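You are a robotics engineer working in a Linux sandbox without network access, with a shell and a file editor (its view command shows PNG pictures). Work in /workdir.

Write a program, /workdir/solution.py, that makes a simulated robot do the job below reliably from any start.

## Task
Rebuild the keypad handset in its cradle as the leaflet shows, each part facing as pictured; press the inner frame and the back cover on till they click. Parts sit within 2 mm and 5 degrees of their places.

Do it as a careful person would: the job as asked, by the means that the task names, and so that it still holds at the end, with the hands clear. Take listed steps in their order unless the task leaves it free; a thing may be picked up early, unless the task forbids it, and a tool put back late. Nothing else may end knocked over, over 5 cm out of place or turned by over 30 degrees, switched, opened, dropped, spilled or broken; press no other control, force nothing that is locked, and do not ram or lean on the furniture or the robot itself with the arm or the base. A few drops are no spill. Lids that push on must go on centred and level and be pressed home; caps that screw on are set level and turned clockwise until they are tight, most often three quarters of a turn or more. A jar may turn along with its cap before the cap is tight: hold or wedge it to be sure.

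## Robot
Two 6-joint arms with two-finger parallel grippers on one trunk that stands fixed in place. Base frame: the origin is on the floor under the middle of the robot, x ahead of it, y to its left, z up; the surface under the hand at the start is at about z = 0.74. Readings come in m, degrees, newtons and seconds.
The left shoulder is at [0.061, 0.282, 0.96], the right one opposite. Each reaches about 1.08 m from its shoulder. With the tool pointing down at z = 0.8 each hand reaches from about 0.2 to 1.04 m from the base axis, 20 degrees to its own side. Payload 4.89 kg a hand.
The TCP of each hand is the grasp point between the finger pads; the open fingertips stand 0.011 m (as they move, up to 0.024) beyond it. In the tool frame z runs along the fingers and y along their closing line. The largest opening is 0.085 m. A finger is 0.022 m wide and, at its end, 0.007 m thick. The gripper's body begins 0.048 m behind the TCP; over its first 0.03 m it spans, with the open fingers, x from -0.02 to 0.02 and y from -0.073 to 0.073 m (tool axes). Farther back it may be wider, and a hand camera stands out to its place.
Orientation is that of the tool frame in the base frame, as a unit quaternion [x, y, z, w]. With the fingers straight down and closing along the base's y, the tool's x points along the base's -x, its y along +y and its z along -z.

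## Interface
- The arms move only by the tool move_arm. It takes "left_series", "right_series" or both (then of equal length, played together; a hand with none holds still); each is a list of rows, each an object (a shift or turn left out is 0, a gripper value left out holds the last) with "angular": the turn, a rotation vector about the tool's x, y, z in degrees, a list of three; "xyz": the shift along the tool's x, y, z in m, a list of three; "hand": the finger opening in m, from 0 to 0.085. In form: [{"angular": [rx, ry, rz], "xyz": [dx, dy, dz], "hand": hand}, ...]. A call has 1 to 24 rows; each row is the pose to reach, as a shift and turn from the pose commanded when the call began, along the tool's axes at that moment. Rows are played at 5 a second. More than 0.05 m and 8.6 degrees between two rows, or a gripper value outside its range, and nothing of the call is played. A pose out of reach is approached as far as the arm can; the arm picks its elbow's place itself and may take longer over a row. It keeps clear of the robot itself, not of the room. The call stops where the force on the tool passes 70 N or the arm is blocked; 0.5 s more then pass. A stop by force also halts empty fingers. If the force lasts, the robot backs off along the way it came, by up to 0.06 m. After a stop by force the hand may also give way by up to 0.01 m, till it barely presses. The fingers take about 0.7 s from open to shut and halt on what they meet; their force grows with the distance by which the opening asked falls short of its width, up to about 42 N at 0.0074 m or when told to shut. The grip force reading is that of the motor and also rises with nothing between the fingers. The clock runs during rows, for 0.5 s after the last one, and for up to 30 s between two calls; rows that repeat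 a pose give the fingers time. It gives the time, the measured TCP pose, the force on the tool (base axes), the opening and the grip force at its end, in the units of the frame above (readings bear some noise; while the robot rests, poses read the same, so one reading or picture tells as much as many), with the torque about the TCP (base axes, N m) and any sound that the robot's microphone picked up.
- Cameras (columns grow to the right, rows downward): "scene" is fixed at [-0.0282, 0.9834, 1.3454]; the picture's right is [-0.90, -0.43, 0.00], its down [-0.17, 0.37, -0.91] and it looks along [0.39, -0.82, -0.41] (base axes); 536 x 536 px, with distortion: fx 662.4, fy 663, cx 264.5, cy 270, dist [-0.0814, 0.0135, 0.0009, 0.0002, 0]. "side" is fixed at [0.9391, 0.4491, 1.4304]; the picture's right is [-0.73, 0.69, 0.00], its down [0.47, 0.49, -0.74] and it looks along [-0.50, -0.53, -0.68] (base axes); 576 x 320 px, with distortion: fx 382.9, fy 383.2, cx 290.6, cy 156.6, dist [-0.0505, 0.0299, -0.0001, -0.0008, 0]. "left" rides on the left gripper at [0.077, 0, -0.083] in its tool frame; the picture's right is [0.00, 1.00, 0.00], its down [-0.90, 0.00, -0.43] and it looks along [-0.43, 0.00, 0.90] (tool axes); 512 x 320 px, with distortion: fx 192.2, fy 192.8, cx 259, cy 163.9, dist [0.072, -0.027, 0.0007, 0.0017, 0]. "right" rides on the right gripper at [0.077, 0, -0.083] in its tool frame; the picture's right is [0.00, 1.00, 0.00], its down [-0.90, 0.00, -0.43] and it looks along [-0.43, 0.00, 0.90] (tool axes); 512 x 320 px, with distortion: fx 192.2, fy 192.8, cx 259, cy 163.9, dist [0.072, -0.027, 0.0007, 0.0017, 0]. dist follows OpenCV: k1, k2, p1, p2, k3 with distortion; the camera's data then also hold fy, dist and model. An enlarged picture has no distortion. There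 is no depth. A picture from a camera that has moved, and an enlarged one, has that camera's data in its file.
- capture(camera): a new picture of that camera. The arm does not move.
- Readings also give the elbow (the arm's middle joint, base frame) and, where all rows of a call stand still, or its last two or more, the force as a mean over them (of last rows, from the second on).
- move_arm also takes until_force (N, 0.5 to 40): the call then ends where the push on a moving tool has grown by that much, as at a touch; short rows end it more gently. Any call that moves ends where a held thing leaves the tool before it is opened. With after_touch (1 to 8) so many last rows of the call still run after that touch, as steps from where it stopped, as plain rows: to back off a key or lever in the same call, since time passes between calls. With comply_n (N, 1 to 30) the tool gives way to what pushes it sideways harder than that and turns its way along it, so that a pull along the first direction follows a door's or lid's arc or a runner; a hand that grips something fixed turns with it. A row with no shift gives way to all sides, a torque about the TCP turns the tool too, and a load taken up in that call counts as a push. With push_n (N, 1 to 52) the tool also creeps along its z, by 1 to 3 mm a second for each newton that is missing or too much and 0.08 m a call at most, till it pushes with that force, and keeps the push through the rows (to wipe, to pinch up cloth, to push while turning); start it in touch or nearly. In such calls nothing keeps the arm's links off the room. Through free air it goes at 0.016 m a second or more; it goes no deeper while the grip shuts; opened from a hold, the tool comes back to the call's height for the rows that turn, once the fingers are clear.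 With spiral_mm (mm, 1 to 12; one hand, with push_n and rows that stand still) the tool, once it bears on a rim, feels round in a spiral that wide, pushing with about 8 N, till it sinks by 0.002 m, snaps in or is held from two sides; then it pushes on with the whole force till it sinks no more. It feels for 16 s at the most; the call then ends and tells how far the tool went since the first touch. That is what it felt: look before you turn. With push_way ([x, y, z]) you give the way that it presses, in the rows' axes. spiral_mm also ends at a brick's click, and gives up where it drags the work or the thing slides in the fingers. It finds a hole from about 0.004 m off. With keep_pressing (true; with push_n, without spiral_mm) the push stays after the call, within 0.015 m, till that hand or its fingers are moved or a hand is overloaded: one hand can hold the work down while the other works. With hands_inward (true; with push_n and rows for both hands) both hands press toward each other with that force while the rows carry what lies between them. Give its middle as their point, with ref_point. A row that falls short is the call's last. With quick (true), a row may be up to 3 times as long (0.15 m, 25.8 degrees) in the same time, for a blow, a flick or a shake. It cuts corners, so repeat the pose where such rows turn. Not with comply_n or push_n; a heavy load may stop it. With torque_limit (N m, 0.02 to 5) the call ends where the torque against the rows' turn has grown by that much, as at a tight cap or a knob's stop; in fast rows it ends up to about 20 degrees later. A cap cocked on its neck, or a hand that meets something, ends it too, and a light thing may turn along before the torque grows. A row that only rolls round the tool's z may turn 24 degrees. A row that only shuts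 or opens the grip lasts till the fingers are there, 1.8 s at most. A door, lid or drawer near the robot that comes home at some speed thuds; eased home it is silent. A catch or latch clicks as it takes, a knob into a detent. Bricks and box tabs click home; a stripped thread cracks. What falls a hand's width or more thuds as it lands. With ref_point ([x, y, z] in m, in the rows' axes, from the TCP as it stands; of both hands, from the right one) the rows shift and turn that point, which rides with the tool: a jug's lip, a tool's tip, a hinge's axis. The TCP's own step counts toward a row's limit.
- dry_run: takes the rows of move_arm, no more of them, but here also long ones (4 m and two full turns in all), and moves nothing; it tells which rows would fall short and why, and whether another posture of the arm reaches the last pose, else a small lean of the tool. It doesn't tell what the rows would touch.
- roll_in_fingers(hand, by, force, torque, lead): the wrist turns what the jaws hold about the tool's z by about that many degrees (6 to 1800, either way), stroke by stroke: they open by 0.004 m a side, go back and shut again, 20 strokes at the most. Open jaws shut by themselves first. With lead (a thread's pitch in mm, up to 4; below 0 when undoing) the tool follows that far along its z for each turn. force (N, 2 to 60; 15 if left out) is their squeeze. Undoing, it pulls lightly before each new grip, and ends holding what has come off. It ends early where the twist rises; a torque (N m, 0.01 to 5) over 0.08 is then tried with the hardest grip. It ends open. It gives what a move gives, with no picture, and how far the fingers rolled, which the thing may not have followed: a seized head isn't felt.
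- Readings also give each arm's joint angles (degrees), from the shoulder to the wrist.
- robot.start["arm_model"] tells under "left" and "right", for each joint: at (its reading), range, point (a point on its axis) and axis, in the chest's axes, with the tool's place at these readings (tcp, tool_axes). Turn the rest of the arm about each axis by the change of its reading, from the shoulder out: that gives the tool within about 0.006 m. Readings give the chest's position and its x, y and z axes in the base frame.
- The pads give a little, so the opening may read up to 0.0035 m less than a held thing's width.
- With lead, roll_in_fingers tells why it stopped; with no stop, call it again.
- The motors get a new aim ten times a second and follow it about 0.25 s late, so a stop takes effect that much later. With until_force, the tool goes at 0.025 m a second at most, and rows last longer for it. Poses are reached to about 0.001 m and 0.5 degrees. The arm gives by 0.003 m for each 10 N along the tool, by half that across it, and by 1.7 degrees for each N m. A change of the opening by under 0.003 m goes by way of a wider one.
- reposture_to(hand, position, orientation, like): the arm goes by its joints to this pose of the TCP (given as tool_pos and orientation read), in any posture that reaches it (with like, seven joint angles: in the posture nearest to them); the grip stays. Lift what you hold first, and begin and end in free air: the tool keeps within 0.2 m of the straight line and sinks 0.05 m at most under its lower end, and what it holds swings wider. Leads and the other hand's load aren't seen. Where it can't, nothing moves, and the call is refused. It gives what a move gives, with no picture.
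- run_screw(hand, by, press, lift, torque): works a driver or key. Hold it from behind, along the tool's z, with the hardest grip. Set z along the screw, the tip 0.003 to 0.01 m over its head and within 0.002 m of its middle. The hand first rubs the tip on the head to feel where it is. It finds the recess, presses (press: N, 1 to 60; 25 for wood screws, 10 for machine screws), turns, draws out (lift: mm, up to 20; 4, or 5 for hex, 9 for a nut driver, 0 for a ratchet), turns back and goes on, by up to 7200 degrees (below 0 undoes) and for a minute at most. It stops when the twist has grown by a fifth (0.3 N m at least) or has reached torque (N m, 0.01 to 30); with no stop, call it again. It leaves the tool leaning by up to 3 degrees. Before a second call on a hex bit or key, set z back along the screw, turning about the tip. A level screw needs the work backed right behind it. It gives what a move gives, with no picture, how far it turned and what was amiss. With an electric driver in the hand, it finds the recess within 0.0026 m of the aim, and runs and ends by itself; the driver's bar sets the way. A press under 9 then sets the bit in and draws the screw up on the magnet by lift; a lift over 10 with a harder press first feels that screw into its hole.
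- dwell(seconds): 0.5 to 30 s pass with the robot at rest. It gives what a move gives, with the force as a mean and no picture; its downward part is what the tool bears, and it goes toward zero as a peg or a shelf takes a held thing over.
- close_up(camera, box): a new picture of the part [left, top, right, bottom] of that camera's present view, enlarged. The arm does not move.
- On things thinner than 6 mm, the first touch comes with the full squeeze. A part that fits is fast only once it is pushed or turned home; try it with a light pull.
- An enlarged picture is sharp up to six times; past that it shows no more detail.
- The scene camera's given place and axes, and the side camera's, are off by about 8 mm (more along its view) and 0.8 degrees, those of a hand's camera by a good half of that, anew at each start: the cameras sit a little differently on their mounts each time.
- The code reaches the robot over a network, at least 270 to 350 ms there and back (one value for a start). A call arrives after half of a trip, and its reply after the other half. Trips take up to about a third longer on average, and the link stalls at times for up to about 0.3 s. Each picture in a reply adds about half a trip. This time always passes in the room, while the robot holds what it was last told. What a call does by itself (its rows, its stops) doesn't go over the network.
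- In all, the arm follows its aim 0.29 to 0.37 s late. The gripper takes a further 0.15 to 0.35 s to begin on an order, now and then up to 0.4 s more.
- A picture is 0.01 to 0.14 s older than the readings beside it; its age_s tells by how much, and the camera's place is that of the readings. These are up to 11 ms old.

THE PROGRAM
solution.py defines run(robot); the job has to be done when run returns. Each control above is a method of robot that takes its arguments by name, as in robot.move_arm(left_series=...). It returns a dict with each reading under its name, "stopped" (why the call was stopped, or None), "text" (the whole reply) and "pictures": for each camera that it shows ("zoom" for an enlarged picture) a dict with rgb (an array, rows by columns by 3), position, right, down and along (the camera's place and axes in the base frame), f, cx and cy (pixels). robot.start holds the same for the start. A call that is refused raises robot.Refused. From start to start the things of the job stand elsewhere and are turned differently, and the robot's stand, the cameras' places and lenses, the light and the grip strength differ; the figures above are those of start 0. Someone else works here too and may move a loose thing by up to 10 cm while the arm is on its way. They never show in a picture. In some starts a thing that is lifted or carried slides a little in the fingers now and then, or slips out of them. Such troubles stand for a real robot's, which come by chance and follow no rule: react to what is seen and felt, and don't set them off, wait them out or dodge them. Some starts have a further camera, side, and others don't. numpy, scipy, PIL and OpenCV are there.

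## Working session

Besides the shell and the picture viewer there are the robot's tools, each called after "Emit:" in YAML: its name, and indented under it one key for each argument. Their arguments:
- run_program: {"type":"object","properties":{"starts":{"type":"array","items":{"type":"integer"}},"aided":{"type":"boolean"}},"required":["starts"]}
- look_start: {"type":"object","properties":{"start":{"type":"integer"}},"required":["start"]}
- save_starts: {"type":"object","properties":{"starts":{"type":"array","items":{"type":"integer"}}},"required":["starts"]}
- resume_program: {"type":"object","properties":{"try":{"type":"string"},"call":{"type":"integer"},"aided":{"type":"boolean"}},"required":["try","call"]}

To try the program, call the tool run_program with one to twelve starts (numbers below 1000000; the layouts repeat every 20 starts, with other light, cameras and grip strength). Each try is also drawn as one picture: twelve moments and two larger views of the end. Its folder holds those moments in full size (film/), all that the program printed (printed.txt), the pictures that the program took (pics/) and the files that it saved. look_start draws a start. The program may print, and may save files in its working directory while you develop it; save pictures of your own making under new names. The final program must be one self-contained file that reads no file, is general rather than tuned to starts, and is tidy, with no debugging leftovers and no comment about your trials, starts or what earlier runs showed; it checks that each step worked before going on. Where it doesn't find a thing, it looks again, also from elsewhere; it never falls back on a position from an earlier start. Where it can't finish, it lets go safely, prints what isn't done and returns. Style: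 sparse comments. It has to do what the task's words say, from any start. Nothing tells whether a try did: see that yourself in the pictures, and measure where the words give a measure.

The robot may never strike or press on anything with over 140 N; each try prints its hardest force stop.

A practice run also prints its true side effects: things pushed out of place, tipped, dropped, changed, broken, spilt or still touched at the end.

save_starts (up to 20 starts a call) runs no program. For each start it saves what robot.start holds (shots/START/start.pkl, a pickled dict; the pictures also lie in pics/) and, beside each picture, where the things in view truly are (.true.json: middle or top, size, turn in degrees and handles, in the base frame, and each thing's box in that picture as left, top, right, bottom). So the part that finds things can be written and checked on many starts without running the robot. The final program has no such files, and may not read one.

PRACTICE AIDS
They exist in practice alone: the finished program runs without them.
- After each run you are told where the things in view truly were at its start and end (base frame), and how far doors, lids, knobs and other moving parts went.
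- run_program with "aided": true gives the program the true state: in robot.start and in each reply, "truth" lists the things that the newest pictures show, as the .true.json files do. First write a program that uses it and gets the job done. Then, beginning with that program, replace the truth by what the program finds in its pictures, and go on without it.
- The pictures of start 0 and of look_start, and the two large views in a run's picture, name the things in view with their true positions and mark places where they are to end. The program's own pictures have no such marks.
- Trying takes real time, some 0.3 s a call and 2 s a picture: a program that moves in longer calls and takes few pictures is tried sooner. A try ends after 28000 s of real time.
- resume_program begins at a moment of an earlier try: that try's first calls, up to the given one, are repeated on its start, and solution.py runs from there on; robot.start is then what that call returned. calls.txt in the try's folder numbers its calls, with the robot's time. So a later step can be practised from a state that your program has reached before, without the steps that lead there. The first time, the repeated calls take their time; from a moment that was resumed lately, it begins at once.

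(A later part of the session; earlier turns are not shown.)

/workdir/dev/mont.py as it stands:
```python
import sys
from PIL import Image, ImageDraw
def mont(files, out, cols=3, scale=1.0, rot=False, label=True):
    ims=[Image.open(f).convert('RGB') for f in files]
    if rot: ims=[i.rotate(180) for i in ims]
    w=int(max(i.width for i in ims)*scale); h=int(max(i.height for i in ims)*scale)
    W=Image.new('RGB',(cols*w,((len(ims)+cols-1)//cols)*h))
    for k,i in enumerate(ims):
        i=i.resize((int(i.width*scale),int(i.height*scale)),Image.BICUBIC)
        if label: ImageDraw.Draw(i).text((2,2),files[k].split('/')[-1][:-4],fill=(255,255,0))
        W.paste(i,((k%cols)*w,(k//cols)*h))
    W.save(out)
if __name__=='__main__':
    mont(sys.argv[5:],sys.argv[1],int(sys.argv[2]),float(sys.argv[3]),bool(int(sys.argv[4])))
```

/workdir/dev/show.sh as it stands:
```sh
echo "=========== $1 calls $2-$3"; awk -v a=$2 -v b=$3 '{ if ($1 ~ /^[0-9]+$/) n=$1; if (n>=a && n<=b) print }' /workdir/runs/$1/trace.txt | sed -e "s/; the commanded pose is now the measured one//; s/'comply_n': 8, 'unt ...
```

Emit:
run_program:
  starts: [112,71,72,73,74,75,76,77,78,79,80,81]
  aided: true

```text
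start 112: the program ran to its end; ended at 1195 s after 663 calls; force stops 0; side effects: none; picture: runs/039_start112/film.png
truly, at the start (base frame, m): white keypad middle [0.363, 0.145, 0.756], turned -90.0 degrees; silver display middle [0.463, 0.145, 0.756], turned -90.0 degrees; small black earpiece middle [0.488, 0.215, 0.756], turned -90.0 degrees; green main board middle [0.413, 0.295, 0.756], turned -90.0 degrees; square phone camera middle [0.413, 0.215, 0.758], turned -90.0 degrees; round vibration motor middle [0.338, 0.215, 0.757], turned -90.0 degrees; gold loudspeaker middle [0.493, -0.12, 0.757], turned -90.0 degrees; orange sim card middle [0.428, -0.12, 0.755], turned -90.0 degrees; yellow battery middle [0.343, -0.12, 0.758], turned -90.0 degrees; grey inner frame middle [0.413, -0.045, 0.759], turned -90.0 degrees; blue back cover middle [0.401, -0.283, 0.753], turned 53.0 degrees; keypad phone leaflet middle [0.7, 0.051, 0.873], turned -87.0 degrees; blue front shell middle [0.413, 0.05, 0.767], turned -90.0 degrees; aluminium cradle middle [0.413, 0.05, 0.757], turned -90.0 degrees; green work board middle [0.413, 0.05, 0.747], turned -90.0 degrees
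truly, at the end (base frame, m): white keypad middle [0.387, 0.051, 0.765], turned -90.0 degrees; silver display middle [0.433, 0.05, 0.765], turned -91.0 degrees; small black earpiece middle [0.462, 0.05, 0.765], turned -91.0 degrees; green main board middle [0.413, 0.051, 0.768], turned -90.0 degrees; square phone camera middle [0.46, 0.051, 0.772], turned -91.0 degrees; round vibration motor middle [0.446, 0.051, 0.77], turned -90.0 degrees; gold loudspeaker middle [0.418, -0.034, 0.75], turned -94.0 degrees; orange sim card middle [0.428, -0.12, 0.755], turned -90.0 degrees; yellow battery middle [0.343, -0.12, 0.758], turned -90.0 degrees; grey inner frame middle [0.413, 0.05, 0.772], turned -90.0 degrees; blue back cover middle [0.401, -0.283, 0.753], turned 53.0 degrees; blue front shell middle [0.413, 0.05, 0.767], turned -90.0 degrees; aluminium cradle middle [0.413, 0.05, 0.757], turned -90.0 degrees; green work board middle [0.413, 0.05, 0.747], turned -90.0 degrees
earpiece: fitted
display: fitted
keypad: fitted
main board: it slipped out of the fingers
main board: fitted
vibration motor: fitted
camera: fitted
inner frame: fitted with a click
loudspeaker: it slipped out of the fingers
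loudspeaker: the loudspeaker was not found
loudspeaker: the loudspeaker was not found
Stopped: the loudspeaker was not found. Not fitted: loudspeaker, SIM card, battery, back cover.

start 71: the program ran to its end; ended at 803 s after 496 calls; force stops 0; side effects: none; picture: runs/039_start71/film.png
truly, at the start (base frame, m): white keypad middle [0.363, 0.095, 0.756], turned -90.0 degrees; silver display middle [0.463, 0.095, 0.756], turned -90.0 degrees; small black earpiece middle [0.488, 0.165, 0.756], turned -90.0 degrees; green main board middle [0.413, 0.245, 0.756], turned -90.0 degrees; square phone camera middle [0.413, 0.165, 0.758], turned -90.0 degrees; round vibration motor middle [0.338, 0.165, 0.757], turned -90.0 degrees; gold loudspeaker middle [0.493, -0.17, 0.757], turned -90.0 degrees; orange sim card middle [0.428, -0.17, 0.755], turned -90.0 degrees; yellow battery middle [0.343, -0.17, 0.758], turned -90.0 degrees; grey inner frame middle [0.413, -0.095, 0.759], turned -90.0 degrees; blue back cover middle [0.507, -0.272, 0.755], turned 146.0 degrees; keypad phone leaflet middle [0.703, 0.046, 0.873], turned -93.0 degrees; blue front shell middle [0.413, 0.0, 0.767], turned -90.0 degrees; aluminium cradle middle [0.413, 0.0, 0.757], turned -90.0 degrees; green work board middle [0.413, 0.0, 0.747], turned -90.0 degrees
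truly, at the end (base frame, m): white keypad middle [0.387, 0.0, 0.765], turned -90.0 degrees; silver display middle [0.433, 0.0, 0.765], turned -90.0 degrees; small black earpiece middle [0.461, 0.001, 0.765], turned -90.0 degrees; green main board middle [0.413, 0.001, 0.768], turned -90.0 degrees; square phone camera middle [0.461, 0.001, 0.772], turned -91.0 degrees; round vibration motor middle [0.446, 0.0, 0.77], turned -91.0 degrees; gold loudspeaker middle [0.37, 0.001, 0.771], turned -90.0 degrees; orange sim card middle [0.409, 0.0, 0.77], turned -90.0 degrees; yellow battery middle [0.408, 0.001, 0.773], turned -90.0 degrees; grey inner frame middle [0.413, 0.001, 0.772], turned -90.0 degrees; blue back cover middle [0.413, 0.001, 0.771], turned -90.0 degrees; keypad phone leaflet middle [0.703, 0.046, 0.873], turned -93.0 degrees
earpiece: fitted
display: fitted
keypad: fitted
main board: fitted
vibration motor: fitted
camera: fitted
inner frame: fitted with a click
loudspeaker: fitted
SIM card: fitted
battery: fitted
back cover: fitted with a click

start 72: the program ran to its end; ended at 822 s after 476 calls; force stops 0; side effects: none; picture: runs/039_start72/film.png
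truly, at the start (base frame, m): white keypad middle [0.363, 0.145, 0.756], turned -90.0 degrees; silver display middle [0.463, 0.145, 0.756], turned -90.0 degrees; small black earpiece middle [0.488, 0.215, 0.756], turned -90.0 degrees; green main board middle [0.413, 0.295, 0.756], turned -90.0 degrees; square phone camera middle [0.413, 0.215, 0.758], turned -90.0 degrees; round vibration motor middle [0.338, 0.215, 0.757], turned -90.0 degrees; gold loudspeaker middle [0.493, -0.12, 0.757], turned -90.0 degrees; orange sim card middle [0.428, -0.12, 0.755], turned -90.0 degrees; yellow battery middle [0.343, -0.12, 0.758], turned -90.0 degrees; grey inner frame middle [0.413, -0.045, 0.759], turned -90.0 degrees; blue back cover middle [0.401, -0.283, 0.753], turned 53.0 degrees; keypad phone leaflet middle [0.7, 0.051, 0.873], turned -87.0 degrees; yellow spares carton middle [0.917, -0.422, 0.815], turned -86.0 degrees; white spares carton middle [0.92, -0.415, 0.785], turned -93.0 degrees; blue front shell middle [0.413, 0.05, 0.767], turned -90.0 degrees; teal spares carton middle [0.918, -0.42, 0.755], turned -88.0 degrees
truly, at the end (base frame, m): white keypad middle [0.387, 0.05, 0.765], turned -90.0 degrees; silver display middle [0.433, 0.05, 0.765], turned -90.0 degrees; small black earpiece middle [0.462, 0.051, 0.765], turned -89.0 degrees; green main board middle [0.414, 0.05, 0.768], turned -90.0 degrees; square phone camera middle [0.461, 0.05, 0.772], turned -90.0 degrees; gold loudspeaker middle [0.37, 0.051, 0.771], turned -90.0 degrees; orange sim card middle [0.408, 0.05, 0.77], turned -90.0 degrees; yellow battery middle [0.408, 0.05, 0.773], turned -90.0 degrees; grey inner frame middle [0.413, 0.05, 0.772], turned -90.0 degrees; blue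 back cover middle [0.413, 0.05, 0.771], turned -90.0 degrees
earpiece: fitted
display: fitted
keypad: fitted
main board: fitted
vibration motor: fitted
camera: fitted
inner frame: fitted with a click
loudspeaker: fitted
SIM card: fitted
battery: fitted
back cover: fitted with a click

start 73: the program ran to its end; ended at 763 s after 448 calls; force stops 0; side effects: none; picture: runs/039_start73/film.png
truly, at the start (base frame, m): white keypad middle [0.363, 0.145, 0.756], turned -90.0 degrees; silver display middle [0.463, 0.145, 0.756], turned -90.0 degrees; small black earpiece middle [0.488, 0.215, 0.756], turned -90.0 degrees; green main board middle [0.413, 0.295, 0.756], turned -90.0 degrees; square phone camera middle [0.413, 0.215, 0.758], turned -90.0 degrees; round vibration motor middle [0.338, 0.215, 0.757], turned -90.0 degrees; gold loudspeaker middle [0.493, -0.12, 0.757], turned -90.0 degrees; orange sim card middle [0.428, -0.12, 0.755], turned -90.0 degrees; yellow battery middle [0.343, -0.12, 0.758], turned -90.0 degrees; grey inner frame middle [0.413, -0.045, 0.759], turned -90.0 degrees; blue back cover middle [0.393, -0.265, 0.755], turned -161.0 degrees; keypad phone leaflet middle [0.707, 0.07, 0.873], turned -82.0 degrees; blue front shell middle [0.413, 0.05, 0.767], turned -90.0 degrees; aluminium cradle middle [0.413, 0.05, 0.757], turned -90.0 degrees; green work board middle [0.413, 0.05, 0.747], turned -90.0 degrees
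truly, at the end (base frame, m): white keypad middle [0.387, 0.05, 0.765], turned -90.0 degrees; silver display middle [0.433, 0.05, 0.765], turned -90.0 degrees; small black earpiece middle [0.461, 0.05, 0.765], turned -89.0 degrees; green main board middle [0.413, 0.05, 0.768], turned -90.0 degrees; square phone camera middle [0.461, 0.05, 0.772], turned -90.0 degrees; yellow battery middle [0.409, 0.05, 0.774], turned -90.0 degrees; grey inner frame middle [0.413, 0.05, 0.772], turned -90.0 degrees; blue back cover middle [0.413, 0.05, 0.771], turned -90.0 degrees
earpiece: fitted
display: fitted
keypad: fitted
main board: fitted
vibration motor: fitted
camera: fitted
inner frame: fitted with a click
loudspeaker: fitted
SIM card: fitted
battery: fitted
back cover: fitted with a click

start 74: the program ran to its end; ended at 766 s after 452 calls; force stops 0; side effects: none; picture: runs/039_start74/film.png
truly, at the start (base frame, m): white keypad middle [0.363, 0.145, 0.756], turned -90.0 degrees; silver display middle [0.463, 0.145, 0.756], turned -90.0 degrees; small black earpiece middle [0.488, 0.215, 0.756], turned -90.0 degrees; green main board middle [0.413, 0.295, 0.756], turned -90.0 degrees; square phone camera middle [0.413, 0.215, 0.758], turned -90.0 degrees; round vibration motor middle [0.338, 0.215, 0.757], turned -90.0 degrees; gold loudspeaker middle [0.493, -0.12, 0.757], turned -90.0 degrees; orange sim card middle [0.428, -0.12, 0.755], turned -90.0 degrees; yellow battery middle [0.343, -0.12, 0.758], turned -90.0 degrees; grey inner frame middle [0.413, -0.045, 0.759], turned -90.0 degrees; blue back cover middle [0.433, -0.228, 0.755], turned 87.0 degrees; keypad phone leaflet middle [0.697, 0.037, 0.873], turned -83.0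 degrees; yellow spares carton middle [0.917, -0.422, 0.815], turned -86.0 degrees; white spares carton middle [0.92, -0.415, 0.785], turned -93.0 degrees; teal spares carton middle [0.918, -0.42, 0.755], turned -88.0 degrees; blue front shell middle [0.413, 0.05, 0.767], turned -90.0 degrees
truly, at the end (base frame, m): white keypad middle [0.387, 0.05, 0.765], turned -90.0 degrees; silver display middle [0.433, 0.05, 0.765], turned -90.0 degrees; small black earpiece middle [0.462, 0.05, 0.765], turned -92.0 degrees; green main board middle [0.414, 0.05, 0.768], turned -90.0 degrees; square phone camera middle [0.461, 0.05, 0.772], turned -90.0 degrees; round vibration motor middle [0.447, 0.05, 0.77], turned -91.0 degrees; gold loudspeaker middle [0.37, 0.05, 0.772], turned -90.0 degrees; orange sim card middle [0.409, 0.05, 0.77], turned -91.0 degrees; yellow battery middle [0.409, 0.05, 0.774], turned -90.0 degrees; grey inner frame middle [0.414, 0.05, 0.772], turned -90.0 degrees; blue back cover middle [0.414, 0.05, 0.771], turned -90.0 degrees
earpiece: fitted
display: fitted
keypad: fitted
main board: fitted
vibration motor: fitted
camera: fitted
inner frame: fitted with a click
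loudspeaker: fitted
SIM card: fitted
battery: fitted
back cover: fitted with a click

start 75: the program ran to its end; ended at 929 s after 514 calls; force stops 0; side effects: none; picture: runs/039_start75/film.png
truly, at the start (base frame, m): white keypad middle [0.363, 0.145, 0.756], turned -90.0 degrees; silver display middle [0.463, 0.145, 0.756], turned -90.0 degrees; small black earpiece middle [0.488, 0.215, 0.756], turned -90.0 degrees; green main board middle [0.413, 0.295, 0.756], turned -90.0 degrees; square phone camera middle [0.413, 0.215, 0.758], turned -90.0 degrees; round vibration motor middle [0.338, 0.215, 0.757], turned -90.0 degrees; gold loudspeaker middle [0.493, -0.12, 0.757], turned -90.0 degrees; orange sim card middle [0.428, -0.12, 0.755], turned -90.0 degrees; yellow battery middle [0.343, -0.12, 0.758], turned -90.0 degrees; grey inner frame middle [0.413, -0.045, 0.759], turned -90.0 degrees; blue back cover middle [0.375, -0.228, 0.755], turned 91.0 degrees; keypad phone leaflet middle [0.711, 0.059, 0.873], turned -86.0 degrees; blue front shell middle [0.413, 0.05, 0.767], turned -90.0 degrees; aluminium cradle middle [0.413, 0.05, 0.757], turned -90.0 degrees; green work board middle [0.413, 0.05, 0.747], turned -90.0 degrees; yellow spares carton middle [0.917, -0.422, 0.815], turned -86.0 degrees
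truly, at the end (base frame, m): white keypad middle [0.387, 0.05, 0.765], turned -90.0 degrees; silver display middle [0.433, 0.051, 0.765], turned -90.0 degrees; small black earpiece middle [0.461, 0.05, 0.765], turned -90.0 degrees; green main board middle [0.413, 0.05, 0.768], turned -90.0 degrees; square phone camera middle [0.461, 0.051, 0.772], turned -90.0 degrees; yellow battery middle [0.409, 0.05, 0.774], turned -90.0 degrees; grey inner frame middle [0.413, 0.05, 0.772], turned -90.0 degrees; blue back cover middle [0.413, 0.05, 0.771], turned -90.0 degrees
earpiece: fitted
display: fitted
keypad: fitted
main board: fitted
vibration motor: fitted
camera: fitted
inner frame: fitted with a click
loudspeaker: fitted
SIM card: fitted
battery: fitted
back cover: fitted with a click

start 76: the program ran to its end; ended at 789 s after 443 calls; force stops 0; side effects: none; picture: runs/039_start76/film.png
truly, at the start (base frame, m): white keypad middle [0.363, 0.145, 0.756], turned -90.0 degrees; silver display middle [0.463, 0.145, 0.756], turned -90.0 degrees; small black earpiece middle [0.488, 0.215, 0.756], turned -90.0 degrees; green main board middle [0.413, 0.295, 0.756], turned -90.0 degrees; square phone camera middle [0.413, 0.215, 0.758], turned -90.0 degrees; round vibration motor middle [0.338, 0.215, 0.757], turned -90.0 degrees; gold loudspeaker middle [0.493, -0.12, 0.757], turned -90.0 degrees; orange sim card middle [0.428, -0.12, 0.755], turned -90.0 degrees; yellow battery middle [0.343, -0.12, 0.758], turned -90.0 degrees; grey inner frame middle [0.413, -0.045, 0.759], turned -90.0 degrees; blue back cover middle [0.453, -0.221, 0.755], turned -83.0 degrees; keypad phone leaflet middle [0.677, 0.012, 0.873], turned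 -92.0 degrees; blue front shell middle [0.413, 0.05, 0.767], turned -90.0 degrees; aluminium cradle middle [0.413, 0.05, 0.757], turned -90.0 degrees; green work board middle [0.413, 0.05, 0.747], turned -90.0 degrees
truly, at the end (base frame, m): white keypad middle [0.388, 0.051, 0.765], turned -90.0 degrees; silver display middle [0.433, 0.051, 0.765], turned -90.0 degrees; green main board middle [0.414, 0.051, 0.768], turned -90.0 degrees; square phone camera middle [0.461, 0.051, 0.772], turned -89.0 degrees; orange sim card middle [0.409, 0.051, 0.77], turned -89.0 degrees; yellow battery middle [0.409, 0.051, 0.774], turned -89.0 degrees; grey inner frame middle [0.414, 0.051, 0.772], turned -90.0 degrees; blue back cover middle [0.414, 0.051, 0.771], turned -90.0 degrees; keypad phone leaflet middle [0.677, 0.012, 0.873], turned -92.0 degrees
earpiece: fitted
display: fitted
keypad: fitted
main board: fitted
vibration motor: fitted
camera: fitted
inner frame: fitted with a click
loudspeaker: fitted
SIM card: fitted
battery: fitted
back cover: fitted with a click

start 77: the program ran to its end; ended at 771 s after 444 calls; force stops 0; side effects: none; picture: runs/039_start77/film.png
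truly, at the start (base frame, m): white keypad middle [0.413, 0.145, 0.756], turned -90.0 degrees; silver display middle [0.513, 0.145, 0.756], turned -90.0 degrees; small black earpiece middle [0.538, 0.215, 0.756], turned -90.0 degrees; green main board middle [0.463, 0.295, 0.756], turned -90.0 degrees; square phone camera middle [0.463, 0.215, 0.758], turned -90.0 degrees; round vibration motor middle [0.388, 0.215, 0.757], turned -90.0 degrees; gold loudspeaker middle [0.543, -0.12, 0.757], turned -90.0 degrees; orange sim card middle [0.478, -0.12, 0.755], turned -90.0 degrees; yellow battery middle [0.393, -0.12, 0.758], turned -90.0 degrees; grey inner frame middle [0.463, -0.045, 0.759], turned -90.0 degrees; blue back cover middle [0.42, -0.242, 0.755], turned -53.0 degrees; keypad phone leaflet middle [0.739, -0.026, 0.873], turned -94.0 degrees; blue front shell middle [0.463, 0.05, 0.767], turned -90.0 degrees; aluminium cradle middle [0.463, 0.05, 0.757], turned -90.0 degrees; green work board middle [0.463, 0.05, 0.747], turned -90.0 degrees; yellow spares carton middle [0.967, -0.422, 0.815], turned -86.0 degrees
truly, at the end (base frame, m): white keypad middle [0.438, 0.051, 0.765], turned -90.0 degrees; silver display middle [0.483, 0.05, 0.765], turned -90.0 degrees; small black earpiece middle [0.512, 0.051, 0.765], turned -88.0 degrees; green main board middle [0.464, 0.051, 0.768], turned -90.0 degrees; square phone camera middle [0.511, 0.051, 0.772], turned -90.0 degrees; gold loudspeaker middle [0.42, 0.05, 0.772], turned -90.0 degrees; orange sim card middle [0.459, 0.05, 0.77], turned -91.0 degrees; yellow battery middle [0.459, 0.05, 0.774], turned -90.0 degrees; grey inner frame middle [0.464, 0.051, 0.772], turned -90.0 degrees; blue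 back cover middle [0.464, 0.051, 0.771], turned -90.0 degrees; keypad phone leaflet middle [0.739, -0.026, 0.873], turned -94.0 degrees
earpiece: fitted
display: fitted
keypad: fitted
main board: fitted
vibration motor: fitted
camera: fitted
inner frame: fitted with a click
loudspeaker: fitted
SIM card: fitted
battery: fitted
back cover: fitted with a click

start 78: the program ran to its end; ended at 785 s after 451 calls; force stops 0; side effects: none; picture: runs/039_start78/film.png
truly, at the start (base frame, m): white keypad middle [0.413, 0.145, 0.756], turned -90.0 degrees; silver display middle [0.513, 0.145, 0.756], turned -90.0 degrees; small black earpiece middle [0.538, 0.215, 0.756], turned -90.0 degrees; green main board middle [0.463, 0.295, 0.756], turned -90.0 degrees; square phone camera middle [0.463, 0.215, 0.758], turned -90.0 degrees; round vibration motor middle [0.388, 0.215, 0.757], turned -90.0 degrees; gold loudspeaker middle [0.543, -0.12, 0.757], turned -90.0 degrees; orange sim card middle [0.478, -0.12, 0.755], turned -90.0 degrees; yellow battery middle [0.393, -0.12, 0.758], turned -90.0 degrees; grey inner frame middle [0.463, -0.045, 0.759], turned -90.0 degrees; blue back cover middle [0.394, -0.23, 0.755], turned -5.0 degrees; keypad phone leaflet middle [0.769, 0.013, 0.873], turned -80.0 degrees; blue front shell middle [0.463, 0.05, 0.767], turned -90.0 degrees; aluminium cradle middle [0.463, 0.05, 0.757], turned -90.0 degrees; green work board middle [0.463, 0.05, 0.747], turned -90.0 degrees
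truly, at the end (base frame, m): white keypad middle [0.438, 0.051, 0.765], turned -90.0 degrees; silver display middle [0.483, 0.051, 0.765], turned -90.0 degrees; small black earpiece middle [0.512, 0.05, 0.765], turned -90.0 degrees; green main board middle [0.464, 0.05, 0.768], turned -90.0 degrees; square phone camera middle [0.511, 0.05, 0.772], turned -90.0 degrees; round vibration motor middle [0.497, 0.05, 0.77], turned -91.0 degrees; gold loudspeaker middle [0.421, 0.051, 0.772], turned -90.0 degrees; orange sim card middle [0.459, 0.05, 0.77], turned -90.0 degrees; yellow battery middle [0.459, 0.05, 0.774], turned -90.0 degrees; grey inner frame middle [0.464, 0.05, 0.772], turned -90.0 degrees; blue back cover middle [0.464, 0.05, 0.771], turned -90.0 degrees
earpiece: fitted
display: fitted
keypad: fitted
main board: fitted
vibration motor: fitted
camera: fitted
inner frame: fitted
loudspeaker: fitted
SIM card: fitted
battery: fitted
back cover: fitted with a click

start 79: the program ran to its end; ended at 772 s after 458 calls; force stops 0; side effects: none; picture: runs/039_start79/film.png
truly, at the start (base frame, m): white keypad middle [0.363, 0.145, 0.756], turned -90.0 degrees; silver display middle [0.463, 0.145, 0.756], turned -90.0 degrees; small black earpiece middle [0.488, 0.215, 0.756], turned -90.0 degrees; green main board middle [0.413, 0.295, 0.756], turned -90.0 degrees; square phone camera middle [0.413, 0.215, 0.758], turned -90.0 degrees; round vibration motor middle [0.338, 0.215, 0.757], turned -90.0 degrees; gold loudspeaker middle [0.493, -0.12, 0.757], turned -90.0 degrees; orange sim card middle [0.428, -0.12, 0.755], turned -90.0 degrees; yellow battery middle [0.343, -0.12, 0.758], turned -90.0 degrees; grey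 inner frame middle [0.413, -0.045, 0.759], turned -90.0 degrees; blue back cover middle [0.446, -0.206, 0.755], turned 37.0 degrees; yellow spares carton middle [0.917, -0.422, 0.815], turned -86.0 degrees; keypad phone leaflet middle [0.713, 0.036, 0.873], turned -95.0 degrees; white spares carton middle [0.92, -0.415, 0.785], turned -93.0 degrees; teal spares carton middle [0.918, -0.42, 0.755], turned -88.0 degrees
truly, at the end (base frame, m): white keypad middle [0.387, 0.05, 0.765], turned -89.0 degrees; silver display middle [0.432, 0.05, 0.765], turned -90.0 degrees; small black earpiece middle [0.462, 0.05, 0.765], turned -89.0 degrees; green main board middle [0.413, 0.05, 0.768], turned -90.0 degrees; square phone camera middle [0.461, 0.05, 0.772], turned -92.0 degrees; yellow battery middle [0.408, 0.049, 0.774], turned -90.0 degrees; grey inner frame middle [0.413, 0.05, 0.772], turned -90.0 degrees; blue back cover middle [0.413, 0.05, 0.771], turned -90.0 degrees
earpiece: fitted
display: fitted
keypad: fitted
main board: fitted
vibration motor: fitted
camera: fitted
inner frame: fitted with a click
loudspeaker: fitted
SIM card: fitted
battery: fitted
back cover: fitted with a click

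start 80: the program ran to its end; ended at 884 s after 516 calls; force stops 0; side effects: none; picture: runs/039_start80/film.png
truly, at the start (base frame, m): white keypad middle [0.463, 0.145, 0.756], turned -90.0 degrees; silver display middle [0.563, 0.145, 0.756], turned -90.0 degrees; small black earpiece middle [0.588, 0.215, 0.756], turned -90.0 degrees; green main board middle [0.513, 0.295, 0.756], turned -90.0 degrees; square phone camera middle [0.513, 0.215, 0.758], turned -90.0 degrees; round vibration motor middle [0.438, 0.215, 0.757], turned -90.0 degrees; gold loudspeaker middle [0.593, -0.12, 0.757], turned -90.0 degrees; orange sim card middle [0.528, -0.12, 0.755], turned -90.0 degrees; yellow battery middle [0.443, -0.12, 0.758], turned -90.0 degrees; grey inner frame middle [0.513, -0.045, 0.759], turned -90.0 degrees; blue back cover middle [0.537, -0.291, 0.753], turned -26.0 degrees; keypad phone leaflet middle [0.803, -0.01, 0.873], turned -85.0 degrees; blue front shell middle [0.513, 0.05, 0.767], turned -90.0 degrees; aluminium cradle middle [0.513, 0.05, 0.757], turned -90.0 degrees; green work board middle [0.513, 0.05, 0.747], turned -90.0 degrees
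truly, at the end (base frame, m): white keypad middle [0.487, 0.05, 0.765], turned -90.0 degrees; silver display middle [0.533, 0.05, 0.765], turned -90.0 degrees; small black earpiece middle [0.562, 0.051, 0.765], turned -90.0 degrees; green main board middle [0.514, 0.051, 0.768], turned -90.0 degrees; square phone camera middle [0.561, 0.051, 0.772], turned -90.0 degrees; round vibration motor middle [0.546, 0.05, 0.77], turned -90.0 degrees; gold loudspeaker middle [0.471, 0.05, 0.772], turned -90.0 degrees; orange sim card middle [0.51, 0.05, 0.77], turned -91.0 degrees; yellow battery middle [0.509, 0.05, 0.774], turned -90.0 degrees; grey inner frame middle [0.514, 0.05, 0.772], turned -90.0 degrees; blue back cover middle [0.514, 0.05, 0.771], turned -90.0 degrees
earpiece: it slipped out of the fingers
earpiece: fitted
display: fitted
keypad: fitted
main board: fitted
vibration motor: fitted
camera: fitted
inner frame: fitted with a click
loudspeaker: fitted
SIM card: fitted
battery: fitted
back cover: fitted with a click

start 81: the program ran to its end; ended at 912 s after 434 calls; force stops 0; side effects: none; picture: runs/039_start81/film.png
truly, at the start (base frame, m): white keypad middle [0.363, 0.145, 0.756], turned -90.0 degrees; silver display middle [0.463, 0.145, 0.756], turned -90.0 degrees; small black earpiece middle [0.488, 0.215, 0.756], turned -90.0 degrees; green main board middle [0.413, 0.295, 0.756], turned -90.0 degrees; square phone camera middle [0.413, 0.215, 0.758], turned -90.0 degrees; round vibration motor middle [0.338, 0.215, 0.757], turned -90.0 degrees; gold loudspeaker middle [0.493, -0.12, 0.757], turned -90.0 degrees; orange sim card middle [0.428, -0.12, 0.755], turned -90.0 degrees; yellow battery middle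 [0.343, -0.12, 0.758], turned -90.0 degrees; grey inner frame middle [0.413, -0.045, 0.759], turned -90.0 degrees; blue back cover middle [0.399, -0.234, 0.755], turned 8.0 degrees; keypad phone leaflet middle [0.706, -0.022, 0.873], turned -103.0 degrees; blue front shell middle [0.413, 0.05, 0.767], turned -90.0 degrees; aluminium cradle middle [0.413, 0.05, 0.757], turned -90.0 degrees; green work board middle [0.413, 0.05, 0.747], turned -90.0 degrees
truly, at the end (base frame, m): white keypad middle [0.363, 0.145, 0.756], turned -90.0 degrees; silver display middle [0.463, 0.145, 0.756], turned -90.0 degrees; small black earpiece middle [0.494, 0.213, 0.752], turned -90.0 degrees; green main board middle [0.413, 0.295, 0.756], turned -90.0 degrees; square phone camera middle [0.413, 0.215, 0.758], turned -90.0 degrees; round vibration motor middle [0.338, 0.215, 0.757], turned -90.0 degrees; gold loudspeaker middle [0.493, -0.12, 0.757], turned -90.0 degrees; orange sim card middle [0.428, -0.12, 0.755], turned -90.0 degrees; yellow battery middle [0.343, -0.12, 0.758], turned -90.0 degrees; grey inner frame middle [0.413, -0.045, 0.759], turned -90.0 degrees; blue back cover middle [0.399, -0.234, 0.755], turned 7.0 degrees; blue front shell middle [0.413, 0.05, 0.767], turned -90.0 degrees; aluminium cradle middle [0.413, 0.05, 0.757], turned -90.0 degrees; green work board middle [0.413, 0.05, 0.747], turned -90.0 degrees; keypad phone leaflet middle [0.706, -0.022, 0.873], turned -103.0 degrees
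earpiece: it is not in the fingers as planned
earpiece: it is not in the fingers as planned
earpiece: the earpiece was not found
earpiece: the earpiece was not found
Stopped: the earpiece was not found. Not fitted: earpiece, display, keypad, main board, vibration motor, camera, inner frame, loudspeaker, SIM card, battery, back cover.
```

```bash
cd /workdir; python3 dev/digest.py 039 | cut -c1-330; grep -n "TRUE small black" runs/039_start81/trace.txt | head; sed -n '/---- earpiece/,$p' runs/039_start81/log.txt | head -28 | cut -c1-170; grep "TRUE gold" runs/039_start112/trace.txt; grep -A12 -m1 "RESULT inner" runs/039_start78/log.txt | cut -c1-170
```

```text
== 039_start71
   SIM car@348: RES(-0.1,-2.6,t5,y3) NUDGE(-0,-1) RES(0.4,-1.2,t5,y1) NUDGE(-0,-1) RES(0.5,-0.4,t2,y0) FEEL0.00
   back co@453: RES(-0.1,0.1,t0,y0) FEEL0.15 RES(0.4,0.5,t1,y0)
== 039_start72
   SIM car@340: RES(-0.2,0.2,t1,y1) HIGH0.75 NUDGE(0,1) RES(-0.5,-0.0,t1,y-0) FEEL0.45
   back co@430: RES(-0.0,0.1,t0,y-0) FEEL1.10 RES(0.2,0.2,t0,y-0)
== 039_start73
   back co@402: RES(-0.1,-0.7,t0,y0) FEEL0.10 RES(0.1,0.0,t0,y-0)
== 039_start74
   earpiec@45: SLID(-0.2,0.3,1.0) RES(0.1,-0.1,t1,y-2) FEEL-0.00
   back co@405: SLID(0.3,-0.4,-1.4) RES(0.1,-0.3,t0,y0) FEEL-0.00 RES(0.5,-0.3,t0,y0)
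== 039_start75
   main bo@150: SLID(-0.0,-2.3,0.4) SLID(0.0,-2.2,0.7) RES(0.3,-0.1,t0,y0) FEEL-0.15
   SIM car@325: RES(0.4,-3.3,t2,y-9) NUDGE(-0,-1) RES(0.9,-0.2,t1,y-14) NUDGE(-0,-1) RES(1.4,0.7,t1,y-14) NUDGE(0,1) RES(1.6,-0.8,t2,y-12) NUDGE(1,-0) RES(-0.5,-2.4,t5,y-5) NUDGE(-0,-1) RES(0.1,-0.1,t1,y-1) RES(-0.1,-0.1,t1,y-1) FEEL0.10
   back co@471: SLID(0.1,-3.2,-0.4) SLID(0.3,-3.2,-0.3) RES(-0.2,0.2,t1,y-0) FEEL0.05 RES(0.2,0.2,t1,y-0)
== 039_start76
   back co@402: RES(0.2,-0.0,t0,y-0) FEEL-0.10 RES(0.2,1.1,t1,y0)
== 039_start77
   back co@403: RES(0.1,0.3,t0,y-0) FEEL0.75 RES(0.5,0.5,t0,y-0)
== 039_start78
   earpiec@46: SLID(-0.2,0.2,1.0) RES(0.3,0.0,t0,y0) FEEL0.05
   back co@410: RES(0.0,0.0,t1,y0) FEEL0.05 RES(0.6,0.1,t1,y-0)
== 039_start79
   back co@418: RES(-0.2,0.1,t1,y-0) FEEL-0.05 RES(-0.1,-0.4,t1,y-0)
== 039_start80
   earpiec@46: MISS@59[it slipped out of the ] - - look LIES(569,108,748.0,t0) g8/17N/d2.4 SETBACK - - look LIES(588,216,755.0,t0) g8/17N/d3.5 RES(0.5,0.6,t1,y0) FEEL0.15
   back co@474: RES(-0.5,0.1,t1,y-0) FEEL1.05 RES(0.7,0.4,t0,y-0)
== 039_start81
   earpiec@45: MISS@58[it is not in the finge] - - look LIES(492,215,755.0,t0) g8/33N/d2.7 SETBACK - - look LIES(493,213,755.0,t0) g8/32N/d2.7 MISS@120[it is not in the finge] - - look look look look look look look look MISS@243[the earpiece was not f] - - look look look look look look look look MISS@355[the earpiece was not f] 
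== 039_start112
   earpiec@46: SLID(0.0,-0.1,1.1) RES(0.3,-0.0,t0,y-0) FEEL-0.05
   main bo@152: MISS@163[it slipped out of the ] - - look LIES(412,117,752.3,t11) met met met DRAG@202 - - look LIES(412,129,754.2,t16) g42/8N/d1.5 SETBACK - - look LIES(413,295,755.2,t0) g44/10N/d5.2 aside(-0.1,0.2 s0.58) RES(-0.6,-0.1,t0,y0) FEEL-0.15
   loudspe@400: MISS@414[it slipped out of the ] - - look look look look look look look look MISS@510[the loudspeaker was no] - - look look look look look look look MISS@593[the loudspeaker was no] - - look look look look look look look STOPPED@663[the loudspeaker was no]
6:      TRUE small black earpiece [488. 215. 756.] (-90.0, 0)
75:      TRUE small black earpiece [489. 215. 757.] (-90.0, 0)
83:      TRUE small black earpiece [489. 215. 756.] (-90.0, 0)
115:      TRUE small black earpiece [491. 214. 756.] (-90.0, 0)
140:      TRUE small black earpiece [492. 214. 757.] (-90.0, 8)
148:      TRUE small black earpiece [494. 213. 752.] (-90.0, 65)
[45 v14 103s] ---- earpiece ((0.69 [488.75 214.49 755.03] 0) (0.41 [363.95 294.49 755.03] 150) (0.32 [414.35 214.49 755.03] 165))
[49 v16 111s] find earpiece 2 <[490.26 214.55 755.17] [-0.16 -0.22 -0.16]> 1.00 0.92
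[49 v16 111s] LIES <[490.28 214.51 755.03] [-0.   -0.   -0.09]>
[52 v17 117s] before <[489.62 214.81 755.03] [ 0.   0.  -0.2]> 1.00 True 8.00
[57 v17 126s] gripped 7.90 12.00 3.66
[58 v18 126s] load <[0. 0. 0.] [0. 0. 0.]> 0.00 7.90
[58 v18 126s] MISS it is not in the fingers as planned
[67 v20 142s] find earpiece 2 <[480.45  41.01 763.22] [ 0.11 -5.71 -0.18]> 0.29 0.22
[67 v20 142s] find earpiece 13 <[480.56  58.47 763.35] [28.5  -6.91  6.09]> 0.43 0.28
[67 v20 142s] RESULT earpiece None
[71 v22 149s] find earpiece 2 <[481.15  40.95 761.8 ] [ 0.8  -8.39  0.13]> 0.27 0.22
[71 v22 149s] find earpiece 13 <[481.19  58.45 762.06] [29.87 -9.3   5.51]> 0.43 0.28
[71 v22 149s] RESULT earpiece None
[73 v23 154s] track <[-0.05 -0.22 -0.  ] [-0.   -0.   -0.04]> 1.00 [415.01  49.56 761.93]
[75 v24 158s] ---- earpiece ((0.85 [490.53 214.41 755.03] 0) (0.34 [480.13 160.81 755.03] 90) (0.33 [448.53 160.81 755.03] 90))
[79 v26 164s] find earpiece 2 <[491.66 214.58 754.43] [-0.2   0.1  -0.36]> 1.00 0.91
[79 v26 164s] LIES <[491.57 214.66 755.03] [ 0.   0.  -0.4]>
[82 v27 171s] before <[491.01 215.09 755.03] [ 0.    0.   -0.28]> 1.00 True 8.00
[87 v27 180s] gripped 8.20 33.10 2.67
[90 v27 185s] SETBACK [ 0.32 -0.45  1.4 ] 8.20 32.50
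[98 v29 199s] find earpiece 2 <[480.82  41.13 762.8 ] [ 0.2  -6.78  0.18]> 0.33 0.25
[98 v29 199s] find earpiece 13 <[480.89  57.77 762.86] [ 2.28 -7.2   0.41]> 0.46 0.31
[98 v29 199s] RESULT earpiece None
[102 v31 207s] find earpiece 2 <[480.78  40.99 763.06] [-0.07 -7.38  0.01]> 0.27 0.22
[102 v31 207s] find earpiece 13 <[480.89  58.47 763.26] [30.61 -9.1   6.27]> 0.42 0.26
[102 v31 207s] RESULT earpiece None
[104 v32 212s] track <[-0.15  0.1  -0.  ] [-0.   -0.    0.02]> 1.00 [414.86  49.67 761.93]
[106 v33 216s] ---- earpiece ((0.86 [492.   213.   755.03] 0) (0.35 [480.   160.6  755.03] 90) (0.33 [448.8  161.   755.03] 90))
      TRUE gold loudspeaker [ 493. -120.  757.] (-90.0, 0)
      TRUE gold loudspeaker [418. -34. 750.] (-94.0, 180)
[284 v77 489s] RESULT inner frame <[-0.2  -0.24  0.48] [-0.15 -0.08  0.12]>
[290 v77 502s] FEEL inner frame 0.10 [ 0.3 -0.8  2.6]
[291 v77 505s] press 8 [-2.1 -2.2  9.2] -0.30 0
[292 v77 508s] press 15 [-3.2  1.  14.2] -0.30 0
[293 v77 510s] press 25 [-2.5 -1.5 24.5] -0.50 0
[294 v77 513s] pressed -0.00
[298 v78 518s] track <[0.03 0.2  0.  ] [ 0.    0.   -0.08]> 0.68 [463.73  49.79 761.88]
[300 v79 522s] ---- loudspeaker ((0.64 [ 542.46 -120.4   754.98] 0) (0.29 [514.48  16.41 754.98] 0) (0.29 [ 469.73 -120.91  754.98] 0))
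[304 v81 530s] find loudspeaker 2 <[ 542.99 -119.86  755.99] [-0.38  0.18 -0.29]> 1.00 0.88
[304 v81 530s] LIES <[ 543.21 -119.82  754.98] [ 0.   -0.   -0.01]>
[306 v82 532s] before <[ 543.44 -119.9   754.98] [ 0.   -0.   -0.06]> 1.00 True 20.00
[309 v82 538s] gripped 20.20 10.60 4.87
[310 v83 538s] load <[-0.05  0.16  0.  ] [-0.   -0.    0.03]> 1.00 20.20
```

```bash
cd /workdir; grep "calib" runs/039_start81/log.txt | cut -c1-200; sh dev/show.sh 039_start81 50 66 | cut -c1-190; grep -n "heard" runs/039_start78/trace.txt | cut -c1-260; python3 dev/mont.py /tmp/m.png 3 0.8 0 runs/039_start81/v016.png runs/039_start81/v017.png runs/039_start81/v018.png runs/039_start81/v026.png runs/039_start81/v027.png runs/039_start81/v036.png runs/039_start81/v037.png  runs/039_start81/v007.png runs/039_start81/v013.png
```

```text
[16 v6 32s] calib view 1.00
[16 v6 32s] calib view 1.00
[16 v6 32s] calib view 1.00
[16 v6 32s] calib view 1.00
[16 v6 32s] calib view 1.00
[16 v6 32s] calib view 1.00
[21 v6 50s] calib [ 4.59 -3.04  4.44  0.47 -0.19 -0.11 -2.03  3.99  0.13  0.02] <[412.74  50.02 762.13] [0.   0.   0.03]> 0.08 764.13 [-0.39  0.39 -0.21]
[36 v12 80s] calib view 1.00
[36 v12 80s] calib view 1.00
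[36 v12 80s] calib view 1.00
[36 v12 80s] calib view 1.00
[36 v12 80s] calib view 1.00
[36 v12 80s] calib view 1.00
[40 v12 95s] calib [-2.86  8.07 -2.46  0.18 -0.05  0.1   5.74 -2.68 -0.4  -0.09] <[414.81  49.78 761.73] [ 0.    0.   -0.16]> 0.23 763.73 [ 0.75 -1.22  1.18]
=========== 039_start81 calls 50-66
50 115.2 left 12 [-1.11  0.43 -1.15] [ 0.08  0.13 90.12] 0.016 {} -> [491.8 214.3 814.6] [-1.0, 1.2, -0.1] 0.016 0.1 []
51 116.9 left 3 [ 0.28 -1.45 25.91] [-0.16  0.16 -0.24] 0.016 {} -> [491.2 213.9 789.3] [0.0, 0.6, -0.5] 0.016 0.0 []
52 close_up {'left', 'box': [219, 154, 305, 207]} []
53 119.2 left 3 [-1.51 -3.67 11.06] [0. 0. 0.] None {C} -> [487.3 212.2 778.4] [0.2, 0.0, -0.3] 0.016 0.0 []
54 120.4 left 1 [1.31 1.15 0.16] [ 0.23 -0.15  0.  ] None {C} -> [488.1 213.4 778.4] [0.1, 0.3, -0.5] 0.016 0.0 []
55 122.0 left 2 [0.47 0.5  0.1 ] [ 0.26 -0.15  0.  ] None {C} -> [488.8 214.5 777.7] [-0.7, -0.1, -0.8] 0.016 0.0 []
56 123.5 left 2 [ 0.08  0.2  -0.1 ] [-0.29  0.15  0.  ] None {C} -> [489.3 214.6 778. ] [-0.1, 0.3, 0.4] 0.016 0.0 []
57 125.6 left 2 [0. 0. 0.] [0. 0. 0.] 0.005 {} -> [489.4 214.5 778.1] [0.0, -0.1, -0.2] 0.0079 12.0 []
58 close_up {'left', 'box': [221, 163, 306, 216]} []
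      TRUE small black earpiece [489. 215. 757.] (-90.0, 0)
59 127.6 left 10 [ 0.03  0.26 38.11] [0. 0. 0.] None {'until_force': 2} -> [489.4 214.5 778.1] [-0.1, 0.1, 0.0] 0.0079 12.0 ["stopped in row 2 (left hand): the force on the tool changed by a
60 129.9 left 2 [0. 0. 0.] [0. 0. 0.] 0.008700000000000001 {} -> [489.4 214.5 778.1] [0.0, -0.8, 0.5] 0.0087 0.0 []
61 131.3 left 2 [0. 0. 0.] [0. 0. 0.] 0.012399999999999998 {} -> [489.4 214.5 778.1] [0.0, -0.3, -0.7] 0.0121 0.0 []
62 133.2 left 4 [ -0.02  -0.08 -12.  ] [0. 0. 0.] None {C} -> [489.  214.4 790.1] [0.4, 0.1, 0.8] 0.0121 0.1 []
63 135.1 left 4 [ -0.03  -0.17 -23.83] [0. 0. 0.] None {} -> [488.3 214.3 813.4] [0.0, 0.2, -0.4] 0.0121 0.0 []
64 138.9 left 14 [-164.74  -24.28   -0.13] [ -0.38  -0.25 -90.16] 0.07 {} -> [464.1  49.5 813. ] [0.5, 0.1, -0.8] 0.0708 0.0 []
65 close_up {'left', 'box': [220, 144, 305, 198]} []
      TRUE small black earpiece [489. 215. 756.] (-90.0, 0)
66 141.6 left 4 [-44.48  -0.01  -0.71] [0.19 0.18 0.13] 0.07 {} -> [508.2  49.6 815.1] [0.0, 0.1, 0.5] 0.0708 0.1 []
[52 v17 117s] before <[489.62 214.81 755.03] [ 0.   0.  -0.2]> 1.00 True 8.00
[57 v17 126s] gripped 7.90 12.00 3.66
[58 v18 126s] load <[0. 0. 0.] [0. 0. 0.]> 0.00 7.90
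[58 v18 126s] MISS it is not in the fingers as planned
534:441 764.0 right 5 [0. 0. 0.] [0. 0. 0.] None {'push_n': 2.5, 'push_way': [0.001993978066241272, -0.0020059779342427243, 0.9999960000439999]} -> [463.3  49.9 801.8] [0.0, -0.5, 0.9] 0.0 29.2 ['heard: snap']
```

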